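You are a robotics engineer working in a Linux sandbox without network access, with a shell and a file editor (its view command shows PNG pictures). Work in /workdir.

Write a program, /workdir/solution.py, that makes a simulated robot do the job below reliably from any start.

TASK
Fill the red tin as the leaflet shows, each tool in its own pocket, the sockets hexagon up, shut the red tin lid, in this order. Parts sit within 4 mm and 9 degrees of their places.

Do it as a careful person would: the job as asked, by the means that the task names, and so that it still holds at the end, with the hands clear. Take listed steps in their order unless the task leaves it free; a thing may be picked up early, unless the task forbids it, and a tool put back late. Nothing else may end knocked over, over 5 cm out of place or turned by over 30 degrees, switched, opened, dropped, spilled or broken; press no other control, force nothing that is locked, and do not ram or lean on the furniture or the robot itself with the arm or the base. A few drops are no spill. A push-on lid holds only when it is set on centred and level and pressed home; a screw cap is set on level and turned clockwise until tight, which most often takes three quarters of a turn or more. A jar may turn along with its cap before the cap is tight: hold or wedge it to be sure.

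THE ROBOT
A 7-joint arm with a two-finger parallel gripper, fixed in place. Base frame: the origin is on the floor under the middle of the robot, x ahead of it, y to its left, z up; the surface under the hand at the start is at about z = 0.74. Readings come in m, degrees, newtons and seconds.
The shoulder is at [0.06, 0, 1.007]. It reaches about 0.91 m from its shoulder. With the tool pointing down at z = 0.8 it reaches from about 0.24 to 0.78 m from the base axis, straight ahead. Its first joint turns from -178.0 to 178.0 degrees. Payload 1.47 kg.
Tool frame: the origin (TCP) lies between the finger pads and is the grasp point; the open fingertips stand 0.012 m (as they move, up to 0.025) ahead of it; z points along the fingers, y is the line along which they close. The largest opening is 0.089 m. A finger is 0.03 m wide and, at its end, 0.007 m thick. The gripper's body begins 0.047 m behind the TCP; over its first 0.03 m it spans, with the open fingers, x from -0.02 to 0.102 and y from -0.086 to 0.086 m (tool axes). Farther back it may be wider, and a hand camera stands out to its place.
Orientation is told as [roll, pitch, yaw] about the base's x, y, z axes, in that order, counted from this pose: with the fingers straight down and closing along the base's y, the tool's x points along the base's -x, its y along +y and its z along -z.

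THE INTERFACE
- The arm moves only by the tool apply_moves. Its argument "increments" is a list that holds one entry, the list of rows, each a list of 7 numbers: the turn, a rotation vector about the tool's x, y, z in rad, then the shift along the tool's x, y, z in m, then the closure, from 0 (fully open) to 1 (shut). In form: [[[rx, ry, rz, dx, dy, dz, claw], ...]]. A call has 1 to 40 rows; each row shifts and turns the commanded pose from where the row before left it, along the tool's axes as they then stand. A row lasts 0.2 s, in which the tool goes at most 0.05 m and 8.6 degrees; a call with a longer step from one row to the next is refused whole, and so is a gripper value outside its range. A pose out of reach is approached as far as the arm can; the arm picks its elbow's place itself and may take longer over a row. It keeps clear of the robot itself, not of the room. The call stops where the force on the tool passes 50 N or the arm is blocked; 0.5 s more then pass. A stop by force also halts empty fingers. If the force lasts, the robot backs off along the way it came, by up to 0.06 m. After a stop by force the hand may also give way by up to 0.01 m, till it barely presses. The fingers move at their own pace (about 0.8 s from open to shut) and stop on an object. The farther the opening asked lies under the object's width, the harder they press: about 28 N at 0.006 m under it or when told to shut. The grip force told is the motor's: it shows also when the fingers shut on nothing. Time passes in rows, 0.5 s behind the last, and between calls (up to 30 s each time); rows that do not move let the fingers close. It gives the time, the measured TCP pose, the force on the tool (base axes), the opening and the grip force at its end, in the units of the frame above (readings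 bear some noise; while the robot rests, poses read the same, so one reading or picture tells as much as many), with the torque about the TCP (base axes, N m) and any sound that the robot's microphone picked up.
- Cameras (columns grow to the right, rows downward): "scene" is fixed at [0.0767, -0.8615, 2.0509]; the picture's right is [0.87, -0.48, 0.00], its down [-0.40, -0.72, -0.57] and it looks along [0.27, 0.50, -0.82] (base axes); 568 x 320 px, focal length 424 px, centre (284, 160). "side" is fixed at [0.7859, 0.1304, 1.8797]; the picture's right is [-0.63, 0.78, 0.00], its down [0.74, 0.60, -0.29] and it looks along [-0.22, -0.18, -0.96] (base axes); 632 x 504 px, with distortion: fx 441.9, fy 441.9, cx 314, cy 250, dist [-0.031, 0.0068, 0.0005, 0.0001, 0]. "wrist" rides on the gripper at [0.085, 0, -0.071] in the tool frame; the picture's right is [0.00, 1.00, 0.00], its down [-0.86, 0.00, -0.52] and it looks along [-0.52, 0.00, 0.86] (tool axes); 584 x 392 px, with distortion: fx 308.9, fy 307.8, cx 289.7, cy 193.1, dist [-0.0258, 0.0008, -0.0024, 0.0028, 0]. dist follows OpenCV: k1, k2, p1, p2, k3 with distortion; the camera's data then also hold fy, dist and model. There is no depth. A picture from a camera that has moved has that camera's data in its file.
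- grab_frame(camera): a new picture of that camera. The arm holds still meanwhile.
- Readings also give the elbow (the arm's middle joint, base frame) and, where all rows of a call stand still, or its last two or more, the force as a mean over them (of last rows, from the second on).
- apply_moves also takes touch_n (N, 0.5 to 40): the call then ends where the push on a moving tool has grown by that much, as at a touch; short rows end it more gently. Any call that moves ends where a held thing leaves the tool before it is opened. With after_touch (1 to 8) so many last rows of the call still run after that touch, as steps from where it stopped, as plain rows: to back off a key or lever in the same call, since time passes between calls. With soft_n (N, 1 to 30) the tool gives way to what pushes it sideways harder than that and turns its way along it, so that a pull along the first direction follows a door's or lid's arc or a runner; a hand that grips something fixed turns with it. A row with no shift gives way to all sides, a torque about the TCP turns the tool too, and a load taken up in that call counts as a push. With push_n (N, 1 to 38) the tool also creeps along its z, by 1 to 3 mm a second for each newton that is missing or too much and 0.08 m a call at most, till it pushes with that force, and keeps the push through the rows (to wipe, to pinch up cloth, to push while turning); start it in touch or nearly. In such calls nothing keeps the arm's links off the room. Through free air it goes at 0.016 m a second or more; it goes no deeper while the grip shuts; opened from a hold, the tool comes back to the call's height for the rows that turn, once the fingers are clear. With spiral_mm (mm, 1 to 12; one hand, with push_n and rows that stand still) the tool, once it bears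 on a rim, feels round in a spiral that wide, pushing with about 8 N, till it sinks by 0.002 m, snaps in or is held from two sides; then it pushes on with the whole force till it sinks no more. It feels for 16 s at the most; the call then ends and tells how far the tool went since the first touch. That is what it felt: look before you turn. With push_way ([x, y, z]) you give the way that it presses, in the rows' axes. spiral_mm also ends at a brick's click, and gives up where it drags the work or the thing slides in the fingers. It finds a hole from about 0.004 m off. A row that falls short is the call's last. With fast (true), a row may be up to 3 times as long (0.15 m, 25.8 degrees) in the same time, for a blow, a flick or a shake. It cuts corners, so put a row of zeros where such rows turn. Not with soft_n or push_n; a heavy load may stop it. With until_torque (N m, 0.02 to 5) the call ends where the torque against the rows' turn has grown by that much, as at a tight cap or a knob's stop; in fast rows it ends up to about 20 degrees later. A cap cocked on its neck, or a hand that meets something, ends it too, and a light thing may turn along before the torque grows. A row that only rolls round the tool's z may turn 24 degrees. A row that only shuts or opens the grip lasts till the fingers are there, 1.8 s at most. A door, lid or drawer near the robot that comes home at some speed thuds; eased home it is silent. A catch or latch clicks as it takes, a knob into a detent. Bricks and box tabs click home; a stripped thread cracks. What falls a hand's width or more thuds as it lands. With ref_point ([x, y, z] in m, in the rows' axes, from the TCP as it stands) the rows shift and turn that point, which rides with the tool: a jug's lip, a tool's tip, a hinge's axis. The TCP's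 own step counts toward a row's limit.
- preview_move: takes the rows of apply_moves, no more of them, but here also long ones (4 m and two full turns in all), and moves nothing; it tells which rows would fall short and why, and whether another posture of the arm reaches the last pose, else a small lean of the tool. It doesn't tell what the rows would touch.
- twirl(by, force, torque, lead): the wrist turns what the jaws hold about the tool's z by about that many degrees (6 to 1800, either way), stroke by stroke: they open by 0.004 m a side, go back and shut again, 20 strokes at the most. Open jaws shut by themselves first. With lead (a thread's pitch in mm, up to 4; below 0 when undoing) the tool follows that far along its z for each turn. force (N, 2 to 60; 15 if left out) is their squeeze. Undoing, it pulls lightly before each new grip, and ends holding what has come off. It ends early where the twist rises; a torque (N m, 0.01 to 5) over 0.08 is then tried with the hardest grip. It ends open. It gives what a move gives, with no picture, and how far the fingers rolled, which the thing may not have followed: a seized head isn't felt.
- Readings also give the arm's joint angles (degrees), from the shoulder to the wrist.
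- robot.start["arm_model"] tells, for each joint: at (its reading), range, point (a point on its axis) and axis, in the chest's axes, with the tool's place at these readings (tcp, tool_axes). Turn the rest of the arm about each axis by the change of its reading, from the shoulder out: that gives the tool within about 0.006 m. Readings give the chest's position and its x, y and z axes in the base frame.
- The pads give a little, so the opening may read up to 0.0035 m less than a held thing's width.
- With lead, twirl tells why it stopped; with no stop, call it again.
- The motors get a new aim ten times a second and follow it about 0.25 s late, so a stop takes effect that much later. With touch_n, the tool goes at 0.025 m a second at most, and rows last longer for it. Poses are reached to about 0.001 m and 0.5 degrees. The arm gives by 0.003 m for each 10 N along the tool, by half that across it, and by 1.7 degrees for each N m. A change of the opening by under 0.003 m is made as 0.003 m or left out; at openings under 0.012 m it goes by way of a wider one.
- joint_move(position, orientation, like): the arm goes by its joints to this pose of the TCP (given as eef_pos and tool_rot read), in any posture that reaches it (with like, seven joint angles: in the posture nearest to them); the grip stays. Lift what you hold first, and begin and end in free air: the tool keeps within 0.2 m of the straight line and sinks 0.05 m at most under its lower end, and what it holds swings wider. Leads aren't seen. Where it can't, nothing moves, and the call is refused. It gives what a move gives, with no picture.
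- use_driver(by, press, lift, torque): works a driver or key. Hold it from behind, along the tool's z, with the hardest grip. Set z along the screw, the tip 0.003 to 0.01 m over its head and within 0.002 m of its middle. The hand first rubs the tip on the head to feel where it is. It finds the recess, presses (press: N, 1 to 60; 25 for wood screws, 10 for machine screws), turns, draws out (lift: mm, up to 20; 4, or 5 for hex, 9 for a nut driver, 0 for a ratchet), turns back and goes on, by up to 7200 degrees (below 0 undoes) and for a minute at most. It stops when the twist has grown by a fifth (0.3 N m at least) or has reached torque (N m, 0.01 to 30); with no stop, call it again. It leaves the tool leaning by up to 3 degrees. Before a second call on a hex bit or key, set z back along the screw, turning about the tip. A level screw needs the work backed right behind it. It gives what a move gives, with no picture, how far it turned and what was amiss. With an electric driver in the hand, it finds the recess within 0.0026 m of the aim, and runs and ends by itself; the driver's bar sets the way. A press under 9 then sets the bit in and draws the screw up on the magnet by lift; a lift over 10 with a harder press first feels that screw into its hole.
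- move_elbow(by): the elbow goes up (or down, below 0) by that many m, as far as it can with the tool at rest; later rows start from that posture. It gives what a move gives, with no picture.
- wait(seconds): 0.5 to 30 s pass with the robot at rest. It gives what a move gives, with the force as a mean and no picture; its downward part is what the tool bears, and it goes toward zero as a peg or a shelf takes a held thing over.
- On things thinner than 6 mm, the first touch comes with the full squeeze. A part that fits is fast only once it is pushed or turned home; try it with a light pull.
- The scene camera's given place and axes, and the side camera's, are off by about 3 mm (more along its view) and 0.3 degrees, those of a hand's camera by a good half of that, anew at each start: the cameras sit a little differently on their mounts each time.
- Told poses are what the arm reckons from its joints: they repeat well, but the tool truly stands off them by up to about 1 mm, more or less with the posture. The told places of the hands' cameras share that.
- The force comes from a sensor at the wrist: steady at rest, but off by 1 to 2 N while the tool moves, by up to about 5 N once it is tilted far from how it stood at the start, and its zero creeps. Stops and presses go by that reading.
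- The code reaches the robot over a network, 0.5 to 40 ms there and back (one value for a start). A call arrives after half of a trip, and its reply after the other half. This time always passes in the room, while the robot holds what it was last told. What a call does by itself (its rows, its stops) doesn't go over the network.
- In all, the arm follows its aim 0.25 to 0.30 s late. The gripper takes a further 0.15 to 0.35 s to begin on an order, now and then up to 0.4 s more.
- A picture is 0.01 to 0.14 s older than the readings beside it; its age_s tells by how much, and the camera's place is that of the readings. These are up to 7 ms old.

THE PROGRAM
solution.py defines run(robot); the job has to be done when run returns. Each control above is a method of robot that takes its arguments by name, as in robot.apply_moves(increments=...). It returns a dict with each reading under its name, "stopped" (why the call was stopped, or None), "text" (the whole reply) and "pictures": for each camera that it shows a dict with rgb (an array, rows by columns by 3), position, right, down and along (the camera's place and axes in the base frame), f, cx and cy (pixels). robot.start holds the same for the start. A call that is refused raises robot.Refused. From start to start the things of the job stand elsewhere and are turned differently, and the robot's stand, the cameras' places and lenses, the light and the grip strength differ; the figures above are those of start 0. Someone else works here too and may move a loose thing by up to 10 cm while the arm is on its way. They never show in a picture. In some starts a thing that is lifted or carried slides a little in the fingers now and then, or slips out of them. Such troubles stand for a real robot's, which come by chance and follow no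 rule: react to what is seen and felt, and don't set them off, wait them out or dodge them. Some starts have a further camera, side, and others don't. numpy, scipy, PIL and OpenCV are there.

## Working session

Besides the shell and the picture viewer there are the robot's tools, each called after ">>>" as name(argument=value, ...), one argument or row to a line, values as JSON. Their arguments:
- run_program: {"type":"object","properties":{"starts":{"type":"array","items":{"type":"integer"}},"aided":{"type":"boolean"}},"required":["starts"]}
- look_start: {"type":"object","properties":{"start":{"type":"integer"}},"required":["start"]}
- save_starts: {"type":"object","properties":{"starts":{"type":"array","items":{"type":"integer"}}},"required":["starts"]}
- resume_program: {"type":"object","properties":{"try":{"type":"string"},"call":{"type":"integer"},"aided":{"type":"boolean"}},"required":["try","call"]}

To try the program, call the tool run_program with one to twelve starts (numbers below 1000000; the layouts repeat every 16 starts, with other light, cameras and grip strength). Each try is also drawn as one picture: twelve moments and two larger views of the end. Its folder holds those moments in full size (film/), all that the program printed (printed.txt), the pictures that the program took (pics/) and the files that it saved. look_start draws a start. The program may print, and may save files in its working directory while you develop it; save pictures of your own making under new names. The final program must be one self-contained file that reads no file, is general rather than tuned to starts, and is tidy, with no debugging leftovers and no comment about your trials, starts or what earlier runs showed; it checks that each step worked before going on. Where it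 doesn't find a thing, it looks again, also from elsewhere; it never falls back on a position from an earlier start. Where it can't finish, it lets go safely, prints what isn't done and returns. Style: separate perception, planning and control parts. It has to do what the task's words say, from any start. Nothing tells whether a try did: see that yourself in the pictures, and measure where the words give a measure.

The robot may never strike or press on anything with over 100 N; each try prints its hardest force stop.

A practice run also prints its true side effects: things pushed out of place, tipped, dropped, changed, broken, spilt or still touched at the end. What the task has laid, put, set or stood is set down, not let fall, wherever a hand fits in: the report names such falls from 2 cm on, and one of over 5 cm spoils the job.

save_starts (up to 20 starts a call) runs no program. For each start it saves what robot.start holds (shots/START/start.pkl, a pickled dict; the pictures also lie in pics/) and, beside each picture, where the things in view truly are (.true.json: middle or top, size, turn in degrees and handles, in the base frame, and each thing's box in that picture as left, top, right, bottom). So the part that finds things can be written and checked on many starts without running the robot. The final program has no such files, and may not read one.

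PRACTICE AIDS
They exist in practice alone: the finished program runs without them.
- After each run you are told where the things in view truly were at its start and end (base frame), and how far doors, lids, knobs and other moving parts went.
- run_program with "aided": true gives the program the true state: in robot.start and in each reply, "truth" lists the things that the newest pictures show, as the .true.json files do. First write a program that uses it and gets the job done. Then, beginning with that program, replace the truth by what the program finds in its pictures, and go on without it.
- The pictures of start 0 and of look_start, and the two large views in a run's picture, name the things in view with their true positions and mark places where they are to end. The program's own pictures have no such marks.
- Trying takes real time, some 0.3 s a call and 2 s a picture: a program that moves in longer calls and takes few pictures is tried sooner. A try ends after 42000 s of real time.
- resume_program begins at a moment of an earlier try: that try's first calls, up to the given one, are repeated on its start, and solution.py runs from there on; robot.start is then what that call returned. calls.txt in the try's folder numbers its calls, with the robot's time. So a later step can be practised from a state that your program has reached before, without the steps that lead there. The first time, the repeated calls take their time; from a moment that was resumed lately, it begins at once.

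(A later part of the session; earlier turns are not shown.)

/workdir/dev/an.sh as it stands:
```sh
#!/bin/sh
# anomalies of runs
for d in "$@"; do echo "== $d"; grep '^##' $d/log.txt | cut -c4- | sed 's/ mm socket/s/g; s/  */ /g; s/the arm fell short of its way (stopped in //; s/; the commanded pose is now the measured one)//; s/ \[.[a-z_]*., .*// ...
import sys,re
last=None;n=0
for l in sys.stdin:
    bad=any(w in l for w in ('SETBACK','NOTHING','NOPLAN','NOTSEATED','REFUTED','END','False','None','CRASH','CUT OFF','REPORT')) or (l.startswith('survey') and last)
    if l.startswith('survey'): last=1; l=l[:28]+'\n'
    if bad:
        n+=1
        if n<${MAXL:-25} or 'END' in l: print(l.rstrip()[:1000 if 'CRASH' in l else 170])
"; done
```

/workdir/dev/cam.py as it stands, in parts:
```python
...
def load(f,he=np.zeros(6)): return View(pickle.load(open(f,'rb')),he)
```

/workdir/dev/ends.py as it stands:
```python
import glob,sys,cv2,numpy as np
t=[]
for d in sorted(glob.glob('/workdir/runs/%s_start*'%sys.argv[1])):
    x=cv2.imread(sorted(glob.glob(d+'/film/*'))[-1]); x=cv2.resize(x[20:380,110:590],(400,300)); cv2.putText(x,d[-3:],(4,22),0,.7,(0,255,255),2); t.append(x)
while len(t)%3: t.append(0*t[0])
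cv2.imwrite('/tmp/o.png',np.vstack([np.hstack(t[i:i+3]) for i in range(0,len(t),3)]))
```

>>> run_program(
  starts=[198,199,200,201,202,203,204,206],
)

```text
start 198: the program ran to its end; ended at 1393 s after 744 calls; force stops 0; side effects: none; picture: runs/045_start198/film.png
truly, at the start (base frame, m): twenty-two millimetre chrome socket middle [0.748, 0.286, 0.767], turned 51.0 degrees; nineteen millimetre chrome socket middle [0.533, 0.232, 0.767], turned -72.0 degrees; seventeen millimetre chrome socket middle [0.42, 0.168, 0.755], turned -32.0 degrees; fifteen millimetre chrome socket middle [0.594, 0.168, 0.767], turned -82.0 degrees; fourteen millimetre chrome socket middle [0.471, 0.301, 0.767], turned 33.0 degrees; thirteen millimetre chrome socket middle [0.52, 0.344, 0.755], turned -50.0 degrees; twelve millimetre chrome socket middle [0.658, 0.201, 0.767], turned 88.0 degrees; eleven millimetre chrome socket middle [0.731, 0.182, 0.767], turned 117.0 degrees; ten millimetre chrome socket middle [0.434, 0.258, 0.755], turned 83.0 degrees; red cross bit middle [0.692, 0.183, 0.769], turned -90.0 degrees; yellow hex bit middle [0.692, 0.303, 0.769], turned -90.0 degrees; green star bit middle [0.692, 0.213, 0.769], turned -90.0 degrees; blue flat bit middle [0.692, 0.153, 0.769], turned -90.0 degrees; orange square bit middle [0.692, 0.243, 0.769], turned -90.0 degrees; white triangle bit middle [0.692, 0.273, 0.769], turned -90.0 degrees; large knurled ratchet middle [0.581, -0.232, 0.771], turned 0.0 degrees
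truly, at the end (base frame, m): twenty-two millimetre chrome socket middle [0.613, 0.088, 0.772], turned 37.0 degrees; nineteen millimetre chrome socket middle [0.613, 0.05, 0.772], turned -72.0 degrees; seventeen millimetre chrome socket middle [0.612, 0.016, 0.772], turned -32.0 degrees; fifteen millimetre chrome socket middle [0.613, -0.017, 0.772], turned -82.0 degrees; fourteen millimetre chrome socket middle [0.612, -0.048, 0.772], turned 33.0 degrees; thirteen millimetre chrome socket middle [0.612, -0.076, 0.772], turned -50.0 degrees; twelve millimetre chrome socket middle [0.612, -0.104, 0.772], turned 178.0 degrees; eleven millimetre chrome socket middle [0.613, -0.132, 0.772], turned 72.0 degrees; ten millimetre chrome socket middle [0.613, -0.158, 0.772], turned 82.0 degrees; large knurled ratchet middle [0.569, 0.012, 0.775], turned -90.0 degrees; small knurled ratchet middle [0.535, 0.031, 0.776], turned 90.0 degrees; long chrome extension middle [0.503, 0.028, 0.769], turned -90.0 degrees; short chrome extension middle [0.503, -0.111, 0.769], turned -90.0 degrees; red tin lid middle [0.554, -0.032, 0.791], turned to -0.0 degrees (shut 0.0, open 130.0); red tin middle [0.555, -0.032, 0.762], turned -90.0 degrees; grey work board middle [0.617, -0.032, 0.752], turned -90.0 degrees
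truly, parts that move: red tin lid turns from 0 (shut) to 130 (open) degrees: 130 at the start, -0 to 130 on the way, -0 at the end

start 199: the program ran to its end; ended at 1388 s after 719 calls; force stops 0; side effects: none; picture: runs/045_start199/film.png
truly, at the start (base frame, m): twenty-two millimetre chrome socket middle [0.612, 0.208, 0.767], turned -54.0 degrees; nineteen millimetre chrome socket middle [0.538, 0.21, 0.767], turned 92.0 degrees; seventeen millimetre chrome socket middle [0.552, 0.266, 0.767], turned 83.0 degrees; fifteen millimetre chrome socket middle [0.749, 0.083, 0.767], turned 15.0 degrees; fourteen millimetre chrome socket middle [0.446, 0.283, 0.755], turned -30.0 degrees; thirteen millimetre chrome socket middle [0.434, -0.031, 0.755], turned 144.0 degrees; twelve millimetre chrome socket middle [0.75, 0.173, 0.767], turned 23.0 degrees; eleven millimetre chrome socket middle [0.583, 0.096, 0.767], turned -32.0 degrees; ten millimetre chrome socket middle [0.484, 0.3, 0.755], turned -120.0 degrees; red cross bit middle [0.692, 0.133, 0.769], turned -90.0 degrees; yellow hex bit middle [0.692, 0.253, 0.769], turned -90.0 degrees; green star bit middle [0.692, 0.163, 0.769], turned -90.0 degrees; blue flat bit middle [0.692, 0.103, 0.769], turned -90.0 degrees; orange square bit middle [0.692, 0.193, 0.769], turned -90.0 degrees; white triangle bit middle [0.692, 0.223, 0.769], turned -90.0 degrees; large knurled ratchet middle [0.58, -0.282, 0.771], turned 0.0 degrees
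truly, at the end (base frame, m): twenty-two millimetre chrome socket middle [0.613, 0.038, 0.772], turned -54.0 degrees; nineteen millimetre chrome socket middle [0.613, 0.0, 0.772], turned 92.0 degrees; seventeen millimetre chrome socket middle [0.613, -0.035, 0.772], turned 83.0 degrees; fifteen millimetre chrome socket middle [0.612, -0.067, 0.772], turned 15.0 degrees; fourteen millimetre chrome socket middle [0.613, -0.098, 0.772], turned -33.0 degrees; thirteen millimetre chrome socket middle [0.614, -0.126, 0.772], turned 144.0 degrees; twelve millimetre chrome socket middle [0.613, -0.155, 0.772], turned 38.0 degrees; eleven millimetre chrome socket middle [0.613, -0.182, 0.772], turned -62.0 degrees; ten millimetre chrome socket middle [0.613, -0.208, 0.772], turned -120.0 degrees; large knurled ratchet middle [0.569, -0.039, 0.775], turned -90.0 degrees; small knurled ratchet middle [0.534, -0.018, 0.776], turned 90.0 degrees; long chrome extension middle [0.503, -0.023, 0.769], turned -90.0 degrees; short chrome extension middle [0.502, -0.161, 0.769], turned -91.0 degrees; red tin lid middle [0.555, -0.082, 0.791], turned to -0.0 degrees (shut 0.0, open 130.0); red tin middle [0.555, -0.082, 0.762], turned -90.0 degrees; grey work board middle [0.617, -0.082, 0.752], turned -90.0 degrees
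truly, parts that move: red tin lid turns from 0 (shut) to 130 (open) degrees: 130 at the start, -0 to 130 on the way, -0 at the end

start 200: the program ran to its end; ended at 1379 s after 720 calls; force stops 0; side effects: none; picture: runs/045_start200/film.png
truly, at the start (base frame, m): twenty-two millimetre chrome socket middle [0.653, 0.114, 0.767], turned -158.0 degrees; nineteen millimetre chrome socket middle [0.421, -0.292, 0.755], turned 82.0 degrees; seventeen millimetre chrome socket middle [0.408, -0.117, 0.755], turned 29.0 degrees; fifteen millimetre chrome socket middle [0.619, -0.023, 0.767], turned -90.0 degrees; fourteen millimetre chrome socket middle [0.491, 0.153, 0.755], turned 25.0 degrees; thirteen millimetre chrome socket middle [0.443, -0.227, 0.755], turned -55.0 degrees; twelve millimetre chrome socket middle [0.734, 0.004, 0.767], turned 149.0 degrees; eleven millimetre chrome socket middle [0.58, -0.049, 0.767], turned -176.0 degrees; ten millimetre chrome socket middle [0.499, 0.035, 0.767], turned -90.0 degrees; red cross bit middle [0.692, -0.017, 0.769], turned -90.0 degrees; yellow hex bit middle [0.692, 0.103, 0.769], turned -90.0 degrees; green star bit middle [0.692, 0.013, 0.769], turned -90.0 degrees; blue flat bit middle [0.692, -0.047, 0.769], turned -90.0 degrees; orange square bit middle [0.692, 0.043, 0.769], turned -90.0 degrees; white triangle bit middle [0.692, 0.073, 0.769], turned -90.0 degrees; large knurled ratchet middle [0.607, -0.412, 0.766], turned -2.0 degrees
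truly, at the end (base frame, m): twenty-two millimetre chrome socket middle [0.612, -0.112, 0.772], turned -113.0 degrees; nineteen millimetre chrome socket middle [0.613, -0.15, 0.772], turned 82.0 degrees; seventeen millimetre chrome socket middle [0.613, -0.185, 0.772], turned 29.0 degrees; fifteen millimetre chrome socket middle [0.612, -0.216, 0.772], turned -60.0 degrees; fourteen millimetre chrome socket middle [0.613, -0.248, 0.772], turned 24.0 degrees; thirteen millimetre chrome socket middle [0.612, -0.276, 0.772], turned -57.0 degrees; twelve millimetre chrome socket middle [0.613, -0.305, 0.772], turned 149.0 degrees; eleven millimetre chrome socket middle [0.613, -0.331, 0.772], turned 169.0 degrees; ten millimetre chrome socket middle [0.612, -0.358, 0.772], turned -88.0 degrees; large knurled ratchet middle [0.569, -0.188, 0.775], turned -90.0 degrees; small knurled ratchet middle [0.534, -0.168, 0.776], turned 90.0 degrees; long chrome extension middle [0.502, -0.172, 0.769], turned -90.0 degrees; short chrome extension middle [0.502, -0.312, 0.769], turned -90.0 degrees; red tin lid middle [0.554, -0.232, 0.791], turned to -0.0 degrees (shut 0.0, open 130.0); red tin middle [0.555, -0.232, 0.762], turned -90.0 degrees; grey work board middle [0.617, -0.232, 0.752], turned -90.0 degrees
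truly, parts that move: red tin lid turns from 0 (shut) to 130 (open) degrees: 130 at the start, -0 to 130 on the way, -0 at the end

start 201: the program ran to its end; ended at 1442 s after 743 calls; force stops 0; side effects: none; picture: runs/045_start201/film.png
truly, at the start (base frame, m): twenty-two millimetre chrome socket middle [0.726, 0.247, 0.755], turned 123.0 degrees; nineteen millimetre chrome socket middle [0.534, 0.144, 0.767], turned -84.0 degrees; seventeen millimetre chrome socket middle [0.559, 0.193, 0.767], turned -90.0 degrees; fifteen millimetre chrome socket middle [0.626, 0.039, 0.767], turned -102.0 degrees; fourteen millimetre chrome socket middle [0.458, 0.249, 0.755], turned 169.0 degrees; thirteen millimetre chrome socket middle [0.411, 0.107, 0.755], turned -35.0 degrees; twelve millimetre chrome socket middle [0.583, 0.237, 0.755], turned 147.0 degrees; eleven millimetre chrome socket middle [0.661, 0.084, 0.767], turned -19.0 degrees; ten millimetre chrome socket middle [0.463, 0.286, 0.755], turned -146.0 degrees; red cross bit middle [0.692, 0.083, 0.769], turned -90.0 degrees; yellow hex bit middle [0.692, 0.203, 0.769], turned -90.0 degrees; green star bit middle [0.692, 0.113, 0.769], turned -90.0 degrees; blue flat bit middle [0.692, 0.053, 0.769], turned -90.0 degrees; orange square bit middle [0.692, 0.143, 0.769], turned -90.0 degrees; white triangle bit middle [0.692, 0.173, 0.769], turned -90.0 degrees; large knurled ratchet middle [0.58, -0.332, 0.771], turned 0.0 degrees
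truly, at the end (base frame, m): twenty-two millimetre chrome socket middle [0.613, -0.013, 0.772], turned 123.0 degrees; nineteen millimetre chrome socket middle [0.612, -0.05, 0.772], turned -84.0 degrees; seventeen millimetre chrome socket middle [0.613, -0.084, 0.772], turned -89.0 degrees; fifteen millimetre chrome socket middle [0.612, -0.117, 0.772], turned -117.0 degrees; fourteen millimetre chrome socket middle [0.613, -0.148, 0.772], turned 169.0 degrees; thirteen millimetre chrome socket middle [0.613, -0.177, 0.772], turned -35.0 degrees; twelve millimetre chrome socket middle [0.613, -0.205, 0.772], turned 147.0 degrees; eleven millimetre chrome socket middle [0.612, -0.232, 0.772], turned -94.0 degrees; ten millimetre chrome socket middle [0.613, -0.258, 0.772], turned -161.0 degrees; red cross bit middle [0.571, -0.21, 0.774], turned -90.0 degrees; yellow hex bit middle [0.571, -0.234, 0.774], turned -90.0 degrees; green star bit middle [0.571, -0.258, 0.774], turned -90.0 degrees; blue flat bit middle [0.539, -0.21, 0.774], turned -89.0 degrees; orange square bit middle [0.539, -0.234, 0.774], turned -90.0 degrees; white triangle bit middle [0.539, -0.258, 0.774], turned -90.0 degrees; large knurled ratchet middle [0.569, -0.089, 0.775], turned -90.0 degrees

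start 202: the program ran to its end; ended at 1477 s after 760 calls; force stops 0; side effects: none; picture: runs/045_start202/film.png
truly, at the start (base frame, m): twenty-two millimetre chrome socket middle [0.782, 0.161, 0.767], turned 140.0 degrees; nineteen millimetre chrome socket middle [0.508, 0.071, 0.767], turned 72.0 degrees; seventeen millimetre chrome socket middle [0.609, 0.193, 0.767], turned -90.0 degrees; fifteen millimetre chrome socket middle [0.786, 0.077, 0.767], turned -44.0 degrees; fourteen millimetre chrome socket middle [0.547, 0.241, 0.755], turned 107.0 degrees; thirteen millimetre chrome socket middle [0.597, 0.043, 0.767], turned 118.0 degrees; twelve millimetre chrome socket middle [0.707, 0.165, 0.767], turned 88.0 degrees; eleven millimetre chrome socket middle [0.62, 0.084, 0.767], turned 5.0 degrees; ten millimetre chrome socket middle [0.476, 0.133, 0.755], turned -29.0 degrees; red cross bit middle [0.742, 0.083, 0.769], turned -90.0 degrees; yellow hex bit middle [0.742, 0.203, 0.769], turned -90.0 degrees; green star bit middle [0.742, 0.113, 0.769], turned -90.0 degrees; blue flat bit middle [0.742, 0.053, 0.769], turned -90.0 degrees; orange square bit middle [0.742, 0.143, 0.769], turned -90.0 degrees; white triangle bit middle [0.742, 0.173, 0.769], turned -90.0 degrees; large knurled ratchet middle [0.631, -0.332, 0.771], turned 0.0 degrees
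truly, at the end (base frame, m): twenty-two millimetre chrome socket middle [0.662, -0.012, 0.772], turned 143.0 degrees; nineteen millimetre chrome socket middle [0.663, -0.05, 0.772], turned 72.0 degrees; seventeen millimetre chrome socket middle [0.662, -0.085, 0.772], turned -90.0 degrees; fifteen millimetre chrome socket middle [0.662, -0.117, 0.772], turned -74.0 degrees; fourteen millimetre chrome socket middle [0.663, -0.147, 0.772], turned 25.0 degrees; thirteen millimetre chrome socket middle [0.663, -0.177, 0.772], turned 118.0 degrees; twelve millimetre chrome socket middle [0.663, -0.205, 0.772], turned 179.0 degrees; eleven millimetre chrome socket middle [0.663, -0.233, 0.772], turned 4.0 degrees; ten millimetre chrome socket middle [0.663, -0.259, 0.772], turned -29.0 degrees; yellow hex bit middle [0.621, -0.233, 0.774], turned -90.0 degrees; green star bit middle [0.621, -0.258, 0.774], turned -91.0 degrees; blue flat bit middle [0.589, -0.21, 0.774], turned -90.0 degrees; orange square bit middle [0.589, -0.234, 0.774], turned -90.0 degrees; white triangle bit middle [0.589, -0.258, 0.774], turned -90.0 degrees; large knurled ratchet middle [0.62, -0.089, 0.775], turned -90.0 degrees; small knurled ratchet middle [0.584, -0.068, 0.776], turned 90.0 degrees

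start 203: the program ran to its end; ended at 1316 s after 688 calls; force stops 0; side effects: none; picture: runs/045_start203/film.png
truly, at the start (base frame, m): twenty-two millimetre chrome socket middle [0.793, 0.207, 0.767], turned -36.0 degrees; nineteen millimetre chrome socket middle [0.509, 0.107, 0.767], turned 159.0 degrees; seventeen millimetre chrome socket middle [0.609, 0.193, 0.767], turned -90.0 degrees; fifteen millimetre chrome socket middle [0.669, 0.077, 0.767], turned -90.0 degrees; fourteen millimetre chrome socket middle [0.55, 0.249, 0.755], turned -126.0 degrees; thirteen millimetre chrome socket middle [0.598, 0.26, 0.749], turned 177.0 degrees; twelve millimetre chrome socket middle [0.682, 0.212, 0.767], turned 92.0 degrees; eleven millimetre chrome socket middle [0.804, 0.052, 0.767], turned -5.0 degrees; ten millimetre chrome socket middle [0.532, 0.164, 0.767], turned -58.0 degrees; blue flat bit middle [0.742, 0.053, 0.769], turned -90.0 degrees; large knurled ratchet middle [0.631, -0.332, 0.771], turned 0.0 degrees; small knurled ratchet middle [0.619, -0.384, 0.772], turned 0.0 degrees; long chrome extension middle [0.485, -0.295, 0.747], turned 79.0 degrees; short chrome extension middle [0.566, -0.526, 0.747], turned 1.0 degrees; red tin lid middle [0.753, -0.132, 0.822], turned to 130.0 degrees (shut 0.0, open 130.0)
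truly, at the end (base frame, m): twenty-two millimetre chrome socket middle [0.662, -0.012, 0.772], turned -36.0 degrees; nineteen millimetre chrome socket middle [0.663, -0.05, 0.772], turned 159.0 degrees; seventeen millimetre chrome socket middle [0.662, -0.084, 0.772], turned -90.0 degrees; fifteen millimetre chrome socket middle [0.662, -0.117, 0.772], turned -90.0 degrees; fourteen millimetre chrome socket middle [0.663, -0.147, 0.772], turned -125.0 degrees; thirteen millimetre chrome socket middle [0.663, -0.176, 0.772], turned 1.0 degrees; twelve millimetre chrome socket middle [0.663, -0.205, 0.772], turned 92.0 degrees; eleven millimetre chrome socket middle [0.663, -0.232, 0.772], turned -5.0 degrees; ten millimetre chrome socket middle [0.663, -0.259, 0.772], turned -59.0 degrees; large knurled ratchet middle [0.619, -0.088, 0.775], turned -90.0 degrees; small knurled ratchet middle [0.586, -0.068, 0.776], turned 90.0 degrees; long chrome extension middle [0.554, -0.071, 0.769], turned -90.0 degrees; short chrome extension middle [0.553, -0.212, 0.769], turned -90.0 degrees; red tin lid middle [0.605, -0.132, 0.791], turned to -0.0 degrees (shut 0.0, open 130.0); red tin middle [0.605, -0.132, 0.762], turned -90.0 degrees; grey work board middle [0.667, -0.132, 0.752], turned -90.0 degrees
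truly, parts that move: red tin lid turns from 0 (shut) to 130 (open) degrees: 130 at the start, -0 to 130 on the way, -0 at the end

start 204: the program ran to its end; ended at 1363 s after 706 calls; force stops 0; side effects: none; picture: runs/045_start204/film.png
truly, at the start (base frame, m): twenty-two millimetre chrome socket middle [0.74, 0.277, 0.767], turned 140.0 degrees; nineteen millimetre chrome socket middle [0.439, 0.141, 0.759], turned 144.0 degrees; seventeen millimetre chrome socket middle [0.562, 0.268, 0.767], turned -73.0 degrees; fifteen millimetre chrome socket middle [0.632, 0.139, 0.767], turned 17.0 degrees; fourteen millimetre chrome socket middle [0.428, 0.266, 0.755], turned 169.0 degrees; thirteen millimetre chrome socket middle [0.42, 0.214, 0.755], turned -71.0 degrees; twelve millimetre chrome socket middle [0.604, 0.275, 0.767], turned -156.0 degrees; eleven millimetre chrome socket middle [0.571, 0.146, 0.767], turned 168.0 degrees; ten millimetre chrome socket middle [0.445, 0.321, 0.755], turned -65.0 degrees; red cross bit middle [0.692, 0.133, 0.769], turned -90.0 degrees; yellow hex bit middle [0.692, 0.253, 0.769], turned -90.0 degrees; green star bit middle [0.692, 0.163, 0.769], turned -90.0 degrees; blue flat bit middle [0.692, 0.103, 0.769], turned -90.0 degrees; orange square bit middle [0.692, 0.193, 0.769], turned -90.0 degrees; white triangle bit middle [0.692, 0.223, 0.769], turned -90.0 degrees; large knurled ratchet middle [0.58, -0.282, 0.771], turned 0.0 degrees
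truly, at the end (base frame, m): twenty-two millimetre chrome socket middle [0.612, 0.038, 0.772], turned 140.0 degrees; nineteen millimetre chrome socket middle [0.613, 0.001, 0.772], turned 43.0 degrees; seventeen millimetre chrome socket middle [0.613, -0.035, 0.772], turned -14.0 degrees; fifteen millimetre chrome socket middle [0.612, -0.067, 0.772], turned 17.0 degrees; fourteen millimetre chrome socket middle [0.612, -0.097, 0.772], turned 124.0 degrees; thirteen millimetre chrome socket middle [0.612, -0.127, 0.772], turned -71.0 degrees; twelve millimetre chrome socket middle [0.613, -0.155, 0.772], turned -157.0 degrees; eleven millimetre chrome socket middle [0.613, -0.182, 0.772], turned 168.0 degrees; ten millimetre chrome socket middle [0.612, -0.209, 0.772], turned -70.0 degrees; large knurled ratchet middle [0.569, -0.039, 0.775], turned -90.0 degrees; small knurled ratchet middle [0.535, -0.018, 0.776], turned 90.0 degrees; long chrome extension middle [0.502, -0.021, 0.769], turned -90.0 degrees; short chrome extension middle [0.503, -0.161, 0.769], turned -90.0 degrees; red tin lid middle [0.554, -0.082, 0.791], turned to -0.0 degrees (shut 0.0, open 130.0); red tin middle [0.555, -0.082, 0.762], turned -90.0 degrees; grey work board middle [0.617, -0.082, 0.752], turned -90.0 degrees
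truly, parts that move: red tin lid turns from 0 (shut) to 130 (open) degrees: 130 at the start, -0 to 130 on the way, -0 at the end

start 206: the program ran to its end; ended at 1176 s after 613 calls; force stops 0; side effects: none; picture: runs/045_start206/film.png
truly, at the start (base frame, m): twenty-two millimetre chrome socket middle [0.65, 0.076, 0.767], turned 156.0 degrees; nineteen millimetre chrome socket middle [0.423, -0.025, 0.755], turned 73.0 degrees; seventeen millimetre chrome socket middle [0.459, 0.05, 0.767], turned 26.0 degrees; fifteen millimetre chrome socket middle [0.745, 0.045, 0.767], turned -85.0 degrees; fourteen millimetre chrome socket middle [0.49, 0.22, 0.755], turned -165.0 degrees; thirteen millimetre chrome socket middle [0.417, -0.071, 0.755], turned -41.0 degrees; twelve millimetre chrome socket middle [0.745, 0.114, 0.767], turned -98.0 degrees; eleven millimetre chrome socket middle [0.596, 0.037, 0.767], turned -58.0 degrees; ten millimetre chrome socket middle [0.441, 0.214, 0.755], turned 124.0 degrees; red cross bit middle [0.692, 0.033, 0.769], turned -90.0 degrees; yellow hex bit middle [0.692, 0.153, 0.769], turned -90.0 degrees; green star bit middle [0.692, 0.063, 0.769], turned -90.0 degrees; blue flat bit middle [0.692, 0.003, 0.769], turned -90.0 degrees; orange square bit middle [0.692, 0.093, 0.769], turned -90.0 degrees; white triangle bit middle [0.692, 0.123, 0.769], turned -90.0 degrees; large knurled ratchet middle [0.581, -0.382, 0.771], turned 0.0 degrees
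truly, at the end (base frame, m): twenty-two millimetre chrome socket middle [0.613, -0.062, 0.772], turned -174.0 degrees; nineteen millimetre chrome socket middle [0.613, -0.1, 0.772], turned 74.0 degrees; seventeen millimetre chrome socket middle [0.613, -0.134, 0.772], turned 26.0 degrees; fifteen millimetre chrome socket middle [0.613, -0.166, 0.772], turned -85.0 degrees; fourteen millimetre chrome socket middle [0.613, -0.197, 0.772], turned -157.0 degrees; thirteen millimetre chrome socket middle [0.613, -0.226, 0.772], turned -41.0 degrees; twelve millimetre chrome socket middle [0.612, -0.255, 0.772], turned -99.0 degrees; eleven millimetre chrome socket middle [0.612, -0.282, 0.772], turned -58.0 degrees; ten millimetre chrome socket middle [0.612, -0.308, 0.772], turned 110.0 degrees; large knurled ratchet middle [0.57, -0.138, 0.775], turned -90.0 degrees; small knurled ratchet middle [0.535, -0.119, 0.776], turned 90.0 degrees; long chrome extension middle [0.503, -0.123, 0.769], turned -90.0 degrees; short chrome extension middle [0.503, -0.262, 0.769], turned -90.0 degrees; red tin lid middle [0.555, -0.182, 0.791], turned to -0.0 degrees (shut 0.0, open 130.0); red tin middle [0.555, -0.182, 0.762], turned -90.0 degrees; grey work board middle [0.617, -0.182, 0.752], turned -90.0 degrees
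truly, parts that move: red tin lid turns from 0 (shut) to 130 (open) degrees: 130 at the start, -0 to 130 on the way, -0 at the end
```

```bash
cd /workdir && MAXL=10 dev/an.sh runs/045* ; for k in bit socket large small long short; do python3 dev/bias.py 045 $k 2>&1 | tail -3; done; python3 dev/ends.py 045; cp /tmp/o.png /tmp/ends.png; head -5 dev/tins.py
```

```text
== runs/045_start198
SETBACK 22mmsocke the tool does not go into its pocket call 175 pic 50
in_its_seat NOTSEATED checkseat 22s [57.9 119.7 3. ] ax [0.0, 0.0, 1.0]
study 3 views NOTHING at [-29.3 199.6 -1.3]
survey 19 loose, 19 missing,
END 744 calls 190 pics 1393.1 s
== runs/045_start199
study 3 views NOTHING at [-72.3 381.4 -14.3]
survey 19 loose, 19 missing,
END 719 calls 192 pics 1387.7 s
== runs/045_start200
confirm REFUTED 10s [-56.5 266.7 -2.3] ax [0.0, 0.0, 1.0] 13.2/0.1
SETBACK 10mmsocke the tool is no longer where it was seen call 295 pic 90
study 3 views NOTHING at [-56.5 266.7 -2.3]
survey 12 loose, 11 missing,
END 720 calls 192 pics 1379.3 s
== runs/045_start201
SETBACK 17mmsocke row 7: the held thing left the tool call 161 pic 57
survey 18 loose, 17 missing,
study 4 views NOTHING at [96.7 -143.9 -8.8]
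END 743 calls 211 pics 1441.9 s
== runs/045_start202
SETBACK 14mmsocke row 9: the held thing left the tool call 230 pic 74
survey 15 loose, 15 missing,
END 760 calls 210 pics 1476.5 s
== runs/045_start203
END 688 calls 174 pics 1316.1 s
== runs/045_start204
study 3 views NOTHING at [-109.9 403. -14.3]
survey 19 loose, 19 missing,
END 706 calls 188 pics 1363.3 s
== runs/045_start206
END 613 calls 165 pics 1175.8 s
45 first ok 16 [0.23 0.54] [0.27 0.65]
45 first missed 3 [-0.26  0.52] [0.6  1.11]
45 second ok 1 [-0.3   0.43] [0. 0.]
45 first ok 30 [-0.02  0.02] [0.4  0.57]
45 first missed 0 nan nan
45 second ok 0 nan nan
    tin=cal(d)[1]; aim=tin.point(K[c['name']].seat.p)+c['rel']*MM
                                 ~^^^^^^^^^^^
KeyError: 'large'
    tin=cal(d)[1]; aim=tin.point(K[c['name']].seat.p)+c['rel']*MM
                                 ~^^^^^^^^^^^
KeyError: 'small'
    tin=cal(d)[1]; aim=tin.point(K[c['name']].seat.p)+c['rel']*MM
                                 ~^^^^^^^^^^^
KeyError: 'long'
    tin=cal(d)[1]; aim=tin.point(K[c['name']].seat.p)+c['rel']*MM
                                 ~^^^^^^^^^^^
KeyError: 'short'
import glob,sys,cv2,numpy as np,pickle
t=[]
for d in sorted(glob.glob('/workdir/runs/%s_start*'%sys.argv[1])):
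    f=sorted(glob.glob(d+'/*shutlid.pkl'))
    x=pickle.load(open(f[0],'rb'))['rgb'][...,::-1] if f else np.zeros((392,584,3),np.uint8)
```

View /tmp/ends.png

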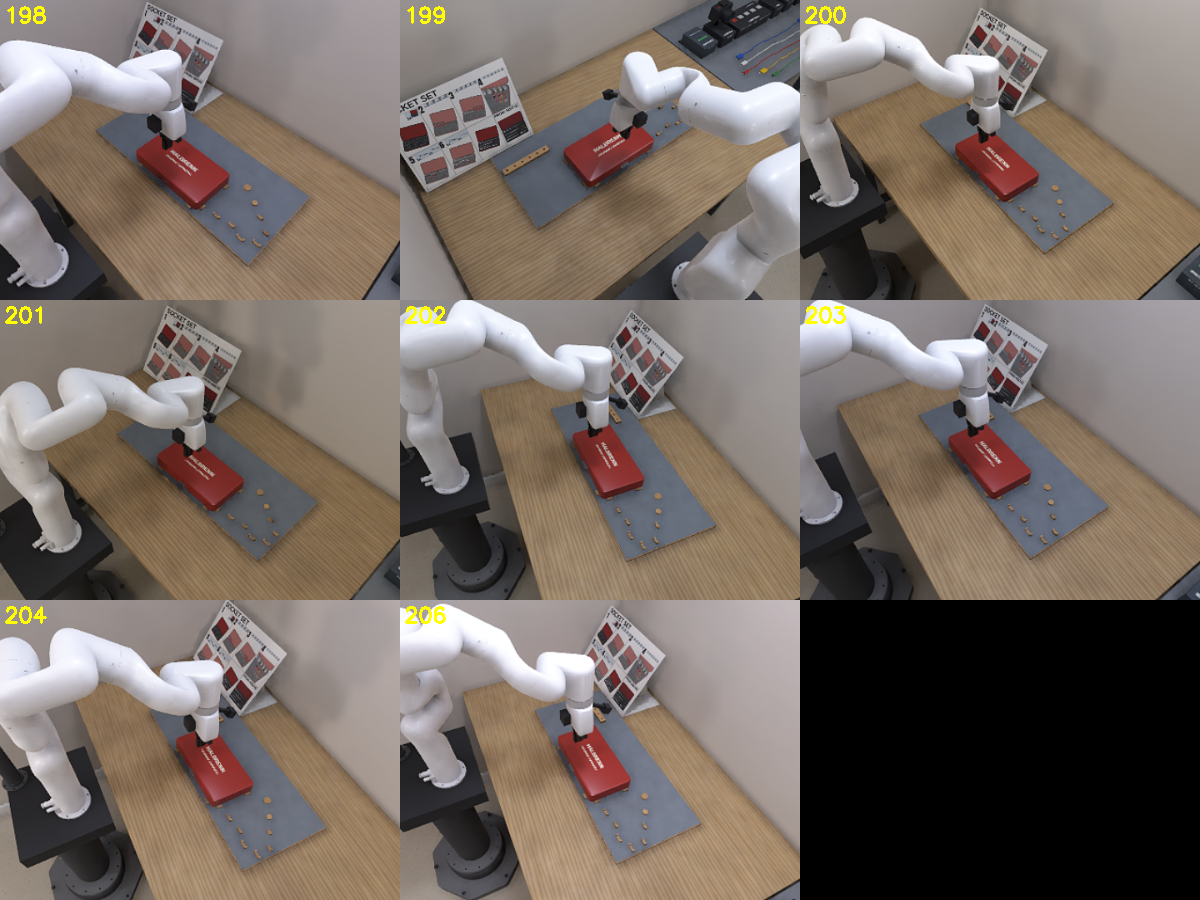

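```bash
cd /workdir && python3 dev/tins.py 045; cat dev/bias.py | head -60; grep -n "22mm\|lower\|SETBACK" runs/045_start198/log.txt | head -60 | cut -c1-200
```

```text
import sys,re; sys.path.insert(0,'/workdir/dev')
from lib import *
R=[]
for f in sorted(glob.glob('runs/0[2-9]*/log.txt')):
    if f<'runs/'+sys.argv[1]: continue
    cur=None
    for l in open(f):
        if l.startswith('## plan_step'):
            cur=None
            if l.split()[2]=='SEAT' and sys.argv[2] in l[:40]: cur=dict(f=f,t=[],name=l.split()[3],yaw=float(re.search(r'place \[ *(\S+)',l)[1]),pick=None,sh=[])
        elif cur is not None:
            m=re.search(r"touch_n': [\d.]+} t \S+ (\[.*?\]) (\[.*?\])",l)
            if m and "touch_n': 12" not in l:
                p,r=eval(m[1]),eval(m[2]); foot=Pose(np.array(p),attitude(r[2],r[1],r[0])).point((0,0,.038))
                if cur['pick'] is None: cur['pick']=foot
                else: cur['t'].append(foot)
            elif l.startswith('## relocate_tin'): cur['rel']=np.array(l.split('[')[1].split(']')[0].split(),float)
            elif l.startswith('## in_its_seat') or 'SETBACK' in l:
                if cur['t'] and 'in_its_seat check' in l: R.append(cur)
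                cur=None
for lo,hi in ((-135,-45),(45,135),(135,200),(-200,-135)):
    S=[c for c in R if lo<c['yaw']<hi]; T=[c for c in S if len(c['t'])>1]
    if len(T)<2: continue
    d=np.array([(c['t'][-1]-c['t'][0])[:2]*1e3 for c in T])
    print(lo,hi,len(S),'missed',len(T),'last-first',d.mean(0),d.std(0),'rel',np.mean([c['rel'] for c in S],0),np.std([c['rel'] for c in S],0),'rel of missed',np.mean([c['rel'] for c in T],0))
import collections
c=collections.defaultdict(list)
for r in R: c[r['name']].append(len(r['t'])>1)
print({k:round(np.mean(v),2) for k,v in c.items()})
K={k.name.split()[0]:k for k in BITS+SOCKETS}
for lo,hi in ((-135,-45),(45,135)):
    rows={'first ok':[],'first missed':[],'second ok':[]}
    for c in R:
        d=os.path.dirname(c['f'])
        if not(lo<c['yaw']<hi and os.path.exists(d+'/cal.pickle')) or abs(abs(c['yaw'])-90)>1: continue
        tin=cal(d)[1]; aim=tin.point(K[c['name']].seat.p)+c['rel']*MM
        rows['first ok' if len(c['t'])==1 else 'first missed'].append((c['t'][0]-aim)[:2]*1e3)
        if len(c['t'])==2: rows['second ok'].append((c['t'][1]-aim)[:2]*1e3)
    for k,v in rows.items(): print(lo,k,len(v),np.mean(v,0),np.std(v,0))
26:23 pic 7 22mmsocke_survey
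28:25 pic 8 22mmsocke_survey
30:27 pic 9 22mmsocke_survey
33:30 pic 10 22mmsocke_survey
36:33 pic 11 22mmsocke_survey
38:35 pic 12 22mmsocke_survey
40:37 pic 13 22mmsocke_survey
42:39 pic 14 22mmsocke_survey
44:41 pic 15 22mmsocke_survey
46:43 pic 16 22mmsocke_survey
48:45 pic 17 22mmsocke_survey
50:47 pic 18 22mmsocke_survey
52:49 pic 19 22mmsocke_survey
54:51 pic 20 22mmsocke_survey
56:53 pic 21 22mmsocke_survey
62:58 pic 22 22mmsocke_study
64:60 pic 23 22mmsocke_study
66:62 pic 24 22mmsocke_study
69:64 pic 25 22mmsocke_study
72:67 pic 26 22mmsocke_study
74:69 pic 27 22mmsocke_study
78:72 pic 28 22mmsocke_study
80:74 pic 29 22mmsocke_study
82:76 pic 30 22mmsocke_study
88:81 pic 31 22mmsocke_study
90:83 pic 32 22mmsocke_study
92:85 pic 33 22mmsocke_study
96:88 pic 34 22mmsocke_study
98:90 pic 35 22mmsocke_study
103:95 pic 36 22mmsocke_study
107:98 pic 37 22mmsocke_study
109:100 pic 38 22mmsocke_study
111:102 pic 39 22mmsocke_study
114:104 pic 40 22mmsocke_study
116:106 pic 41 22mmsocke_study
118:108 pic 42 22mmsocke_study
122:111 pic 43 22mmsocke_study
124:113 pic 44 22mmsocke_study
126:115 pic 45 22mmsocke_study
129:117 pic 46 22mmsocke_study
131:119 pic 47 22mmsocke_study
133:121 pic 48 22mmsocke_study
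139:125 pic 49 22mmsocke_pickup
145:130 pic 50 22mmsocke_insert
149:## lower short 11.7 
152:## lower short 11.7 
155:## lower short 11.6 
158:## lower short 11.2 
161:## lower short 11.7 
164:## lower short 11.5 
167:## lower short 11.6 
170:## lower short 11.2 
173:## lower short 11.1 
176:## lower short 11.5 
179:## lower short 11.8 
182:## lower short 10.9 
185:## lower short 11.1 
188:## lower short 11.5 
191:## lower short 11.7 
194:## lower short 11.5 
```

View /tmp/o.png

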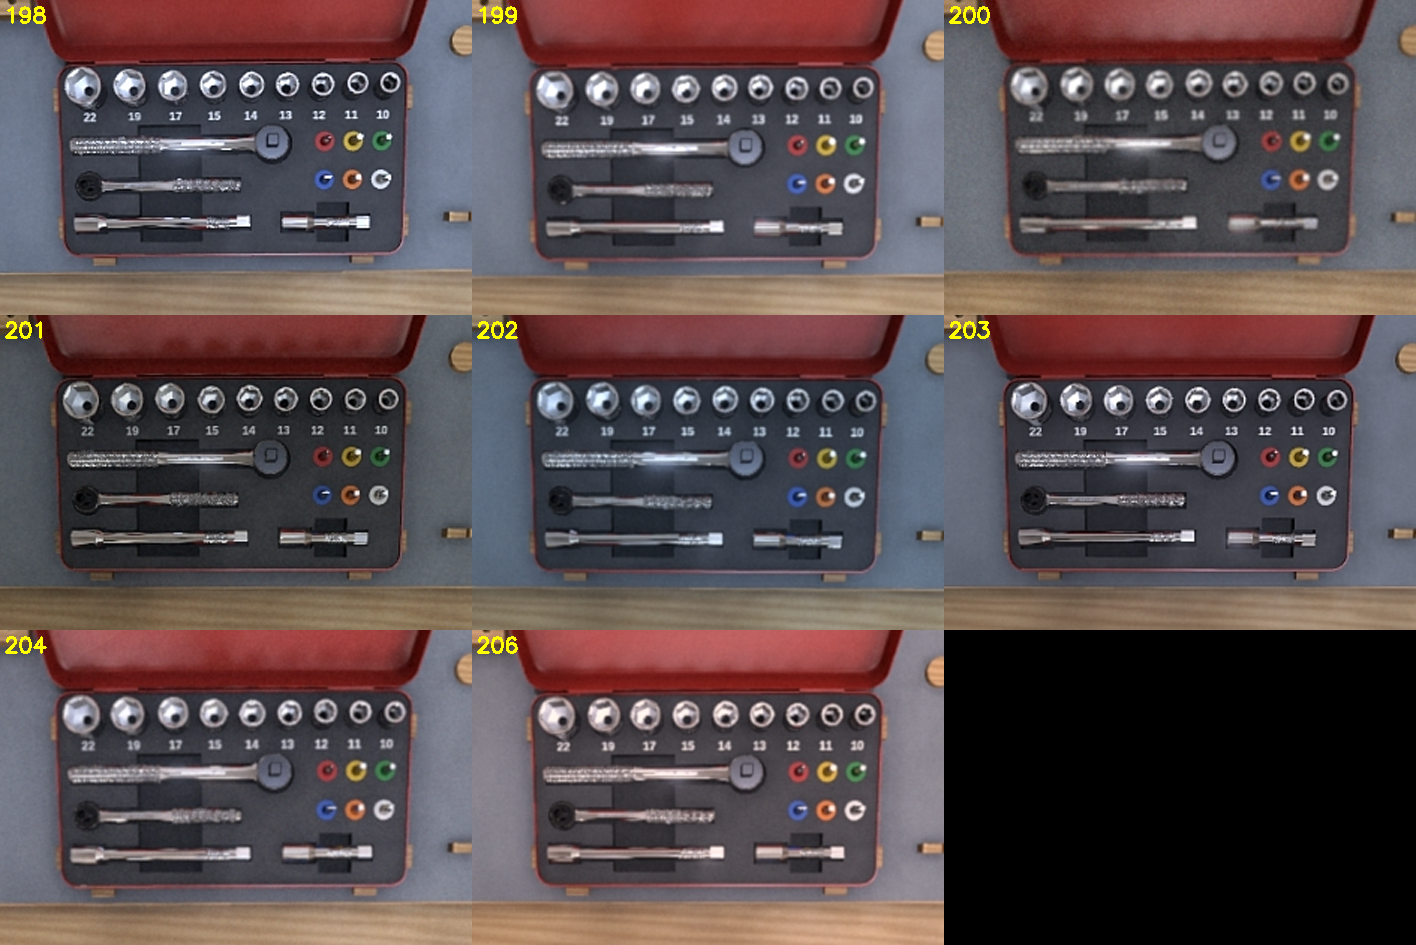

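```bash
cd /workdir && sed -n 134,153p runs/045_start198/log.txt | cut -c1-260; sed -n 192,225p runs/045_start198/log.txt | grep "##" | cut -c1-220; python3 - <<'E'
import glob,collections
c=collections.defaultdict(list)
for f in sorted(glob.glob('runs/045*/log.txt')):
    cur=None
    for l in open(f):
        if l.startswith('## plan_step'):
            w=l.split(); cur=[w[4] if w[4] in('socket','bit') else w[3]+w[4],0] if w[2]=='SEAT' else None
        elif cur and l.startswith('## lower'): cur[1]+=1
        elif cur and l.startswith('## in_its_seat'): c[cur[0]].append(cur[1]); cur=None
for k,v in c.items(): print(k,sorted(collections.Counter(v).items()))
E
```

```text
## study 3 views 13 mm socket [-36.  375.5 -14.3] ax [0.0, 0.0, 1.0] 16.6/0.1 16.6/0.1 15.8/0.2 
## plan_step SEAT 22 mm socket pick [-150.   12.    0.] place [-135.   12.    0.] w 29.8 o 41.8 goal [ 57.9 119.7   3. ] 
122 apply 3  t 274.1 [0.5041, 0.2556, 0.8226] [-0.3, 49.8, -75.2] F [-0.5, 0.9, -0.4] w 0.0888 0.1 [-10, 28, 24, 118, 52, 53, -131]  
123 apply 1  t 275.5 [0.5043, 0.2555, 0.8228] [-0.3, 49.8, -75.2] F [-0.5, 0.7, -0.5] w 0.042 0.0 [-10, 27, 24, 118, 52, 53, -131]  
124 apply 19  t 279.9 [0.7373, 0.2817, 0.8319] [-0.1, 11.8, -150.0] F [0.2, 0.5, 0.1] w 0.042 0.1 [31, 55, -16, 62, 18, 54, -16]  
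125 pic 49 22mmsocke_pickup
## confirm 22 mm socket [193.4 319.1  -2.3] ax [0.0, 0.0, 1.0] 27.2/1.8 
126 apply 9 {'touch_n': 3.0} t 282.3 [0.7443, 0.2857, 0.8002] [-0.1, 11.8, -150.0] F [0.1, 0.5, 0.2] w 0.042 0.1 [30, 60, -15, 58, 18, 52, -16]  
127 apply 1  t 284.0 [0.7439, 0.2856, 0.7994] [-0.1, 11.8, -150.0] F [0.2, 0.4, 0.1] w 0.03 27.5 [30, 60, -15, 59, 18, 52, -16]  
128 apply 5  t 285.6 [0.7438, 0.286, 0.8304] [-0.1, 11.8, -150.0] F [0.4, 0.3, -1.1] w 0.03 28.1 [30, 57, -16, 58, 18, 55, -15]  
129 apply 13  t 288.8 [0.6088, 0.0845, 0.8247] [0.1, 11.9, -135.1] F [0.1, 0.4, -1.1] w 0.03 27.9 [21, 22, -14, 117, 22, 34, -55]  
130 pic 50 22mmsocke_insert
## relocate_tin [0. 0. 0.] 
131 apply 3  t 290.1 [0.6086, 0.0853, 0.8208] [0.1, 11.9, -135.1] F [0.2, 0.3, -1.1] w 0.03 27.7 [21, 22, -14, 117, 23, 34, -55]  
132 apply 9 {'touch_n': 3.0} t 291.5 [0.6087, 0.0852, 0.8164] [0.1, 11.9, -135.1] F [0.1, 0.7, -0.1] w 0.03 28.1 [21, 23, -14, 117, 23, 33, -55] stopped in row 4: the force on the tool changed by as much as was aske {'stopped in row 4': "the force on the tool 
## lower short 11.7 
133 apply 5  t 293.0 [0.6084, 0.085, 0.821] [0.1, 11.9, -135.1] F [0.2, 0.3, -1.1] w 0.03 27.7 [21, 22, -14, 117, 23, 34, -55]  
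134 apply 9 {'touch_n': 3.0} t 294.4 [0.6081, 0.0857, 0.8164] [0.1, 11.9, -135.1] F [0.4, 0.2, 0.1] w 0.03 27.5 [21, 23, -14, 117, 23, 33, -55] stopped in row 4: the force on the tool changed by as much as was aske {'stopped in row 4': "the force on the tool c
## lower short 11.7 
135 apply 5  t 295.9 [0.6083, 0.0837, 0.8203] [0.1, 11.9, -135.1] F [0.1, 0.3, -1.0] w 0.03 27.8 [21, 22, -14, 117, 23, 34, -55]  
## lower short 11.5 
## lower short 9.9 
## lower short 11.2 
## lower short 11.7 
## lower short 11.2 
## lower short 11.2 
## lower short 10.4 
## SETBACK 22mmsocke the tool does not go into its pocket call 175 pic 50 ['insert', 'carry_out', 'move_on', 'put_away']
## lower short 1.3 
22mm [(1, 8), (23, 1)]
19mm [(1, 8)]
17mm [(1, 8)]
15mm [(1, 8)]
14mm [(1, 8)]
13mm [(1, 7), (2, 1)]
12mm [(1, 7), (2, 1)]
11mm [(1, 8)]
10mm [(1, 8)]
bit [(1, 36), (2, 7), (3, 2), (4, 1), (6, 2)]
largeratchet [(1, 6), (2, 2)]
smallratchet [(1, 6), (2, 1), (3, 1)]
longextension [(1, 8)]
shortextension [(1, 8)]
```

```bash
cd /workdir && grep "##" runs/045_start198/log.txt | grep -v "lower" | sed -n 1,32p | cut -c1-200; python3 - <<'E'
import pickle,glob,cv2,numpy as np
t=[]
for n in (49,50):
    p=pickle.load(open(glob.glob('runs/045_start198/%03d_*.pkl'%n)[0],'rb'))
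    t.append(cv2.resize(p['rgb'][100:392,140:440,::-1],None,fx=2,fy=2,interpolation=cv2.INTER_CUBIC))
cv2.imwrite('/tmp/o.png',np.hstack(t))
E
```

```text
## calibrate mount [ 0.6  2.3  1.8 -0.6 -0.8  3.9] tin [554.7 -30.8 769. ] misfit 0.08 
## feel_foam 0.7686306184391236 
## calibrate mount [ 0.6  2.   2.2 -0.8 -0.7  4.1] tin [554.7 -30.8 768.6] misfit 0.08 
## survey 19 loose, 19 missing, rough: large rat[  26 -199]; long exte[  13 -294]; small rat[  14 -252]; 22 mm soc[192 318]; short ext[-151 -303]; 19 mm soc[-23 264]; 15 mm soc[-136  200]; 15 mm soc[-
## study 3 views 15 mm socket [ 38.6 200.   -2.3] ax [0.0, 0.0, 1.0] 18.9/0.1 19.1/0.1 18.7/0.2 
## study 3 views 17 mm socket [-135.6  199.4  -14.3] ax [0.0, 0.0, 1.0] 21.7/0.2 21.7/0.1 21.7/0.1 
## study 3 views 10 mm socket [175.7 214.1  -2.3] ax [0.0, 0.0, 1.0] 14.4/1.3 14.4/0.1 14.6/0.1 
## study 3 views 12 mm socket [102.5 232.9  -2.3] ax [0.0, 0.0, 1.0] 15.5/0.1 15.5/0.1 15.7/0.1 
## study 3 views 19 mm socket [-22.5 263.6  -2.3] ax [0.0, 0.0, 1.0] 23.5/0.2 23.5/0.3 23.3/0.4 
## study 3 views 10 mm socket [-121.7  289.5  -14.3] ax [0.0, 0.0, 1.0] 13.3/0.1 13.5/0.1 13.3/0.1 
## study 3 views 22 mm socket [192.4 318.3  -2.3] ax [0.0, 0.0, 1.0] 27.0/0.4 27.6/0.1 27.4/0.1 
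## study 3 views 14 mm socket [-84.7 332.6  -2.3] ax [0.0, 0.0, 1.0] 17.8/0.1 17.6/0.1 17.4/0.2 
## study 3 views 13 mm socket [-36.  375.5 -14.3] ax [0.0, 0.0, 1.0] 16.6/0.1 16.6/0.1 15.8/0.2 
## plan_step SEAT 22 mm socket pick [-150.   12.    0.] place [-135.   12.    0.] w 29.8 o 41.8 goal [ 57.9 119.7   3. ] 
## confirm 22 mm socket [193.4 319.1  -2.3] ax [0.0, 0.0, 1.0] 27.2/1.8 
## relocate_tin [0. 0. 0.] 
## SETBACK 22mmsocke the tool does not go into its pocket call 175 pic 50 ['insert', 'carry_out', 'move_on', 'put_away']
## in_its_seat NOTSEATED checkseat 22 mm socket [ 57.9 119.7   3. ] ax [0.0, 0.0, 1.0] 
## study 3 views NOTHING at [-29.3 199.6  -1.3] 
## survey 19 loose, 19 missing, rough: large rat[  26 -199]; long exte[  13 -294]; small rat[  14 -252]; short ext[-151 -303]; red bit[136 335]; red bit[136 185]; red bit[136 275]; red bit[136 305]; r
## study 3 views 22 mm socket [-70.4 191.   -2.3] ax [0.0, 0.0, 1.0] 27.3/0.2 27.5/0.1 26.7/0.5 
## plan_step SEAT 22 mm socket pick [-105.    0.    0.] place [-135.    0.    0.] w 29.8 o 41.8 goal [ 57.9 119.7   3. ] 
## confirm 22 mm socket [-70.3 190.5  -2.3] ax [0.0, 0.0, 1.0] 28.0/0.1 
## relocate_tin [0. 0. 0.] 
## in_its_seat checkseat 22 mm socket [ 57.9 119.7   3. ] ax [0.0, 0.0, 1.0] 
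## plan_step SEAT 19 mm socket pick [-90.   0.   0.] place [-90.   0.   0.] w 26.2 o 38.2 goal [57.9 81.9  3. ] 
## confirm 19 mm socket [-22.7 263.5  -2.3] ax [0.0, 0.0, 1.0] 24.3/0.1 
## relocate_tin [-0.2 -0.2  0.1] 
## in_its_seat checkseat 19 mm socket [57.9 81.9  3. ] ax [0.0, 0.0, 1.0] 
## plan_step SEAT 17 mm socket pick [-90.   0.   0.] place [-90.   0.   0.] w 23.8 o 35.8 goal [57.9 47.2  3. ] 
## confirm 17 mm socket [-135.5  199.4  -14.3] ax [0.0, 0.0, 1.0] 22.1/0.1 
## relocate_tin [-0.3  0.   0. ] 
```

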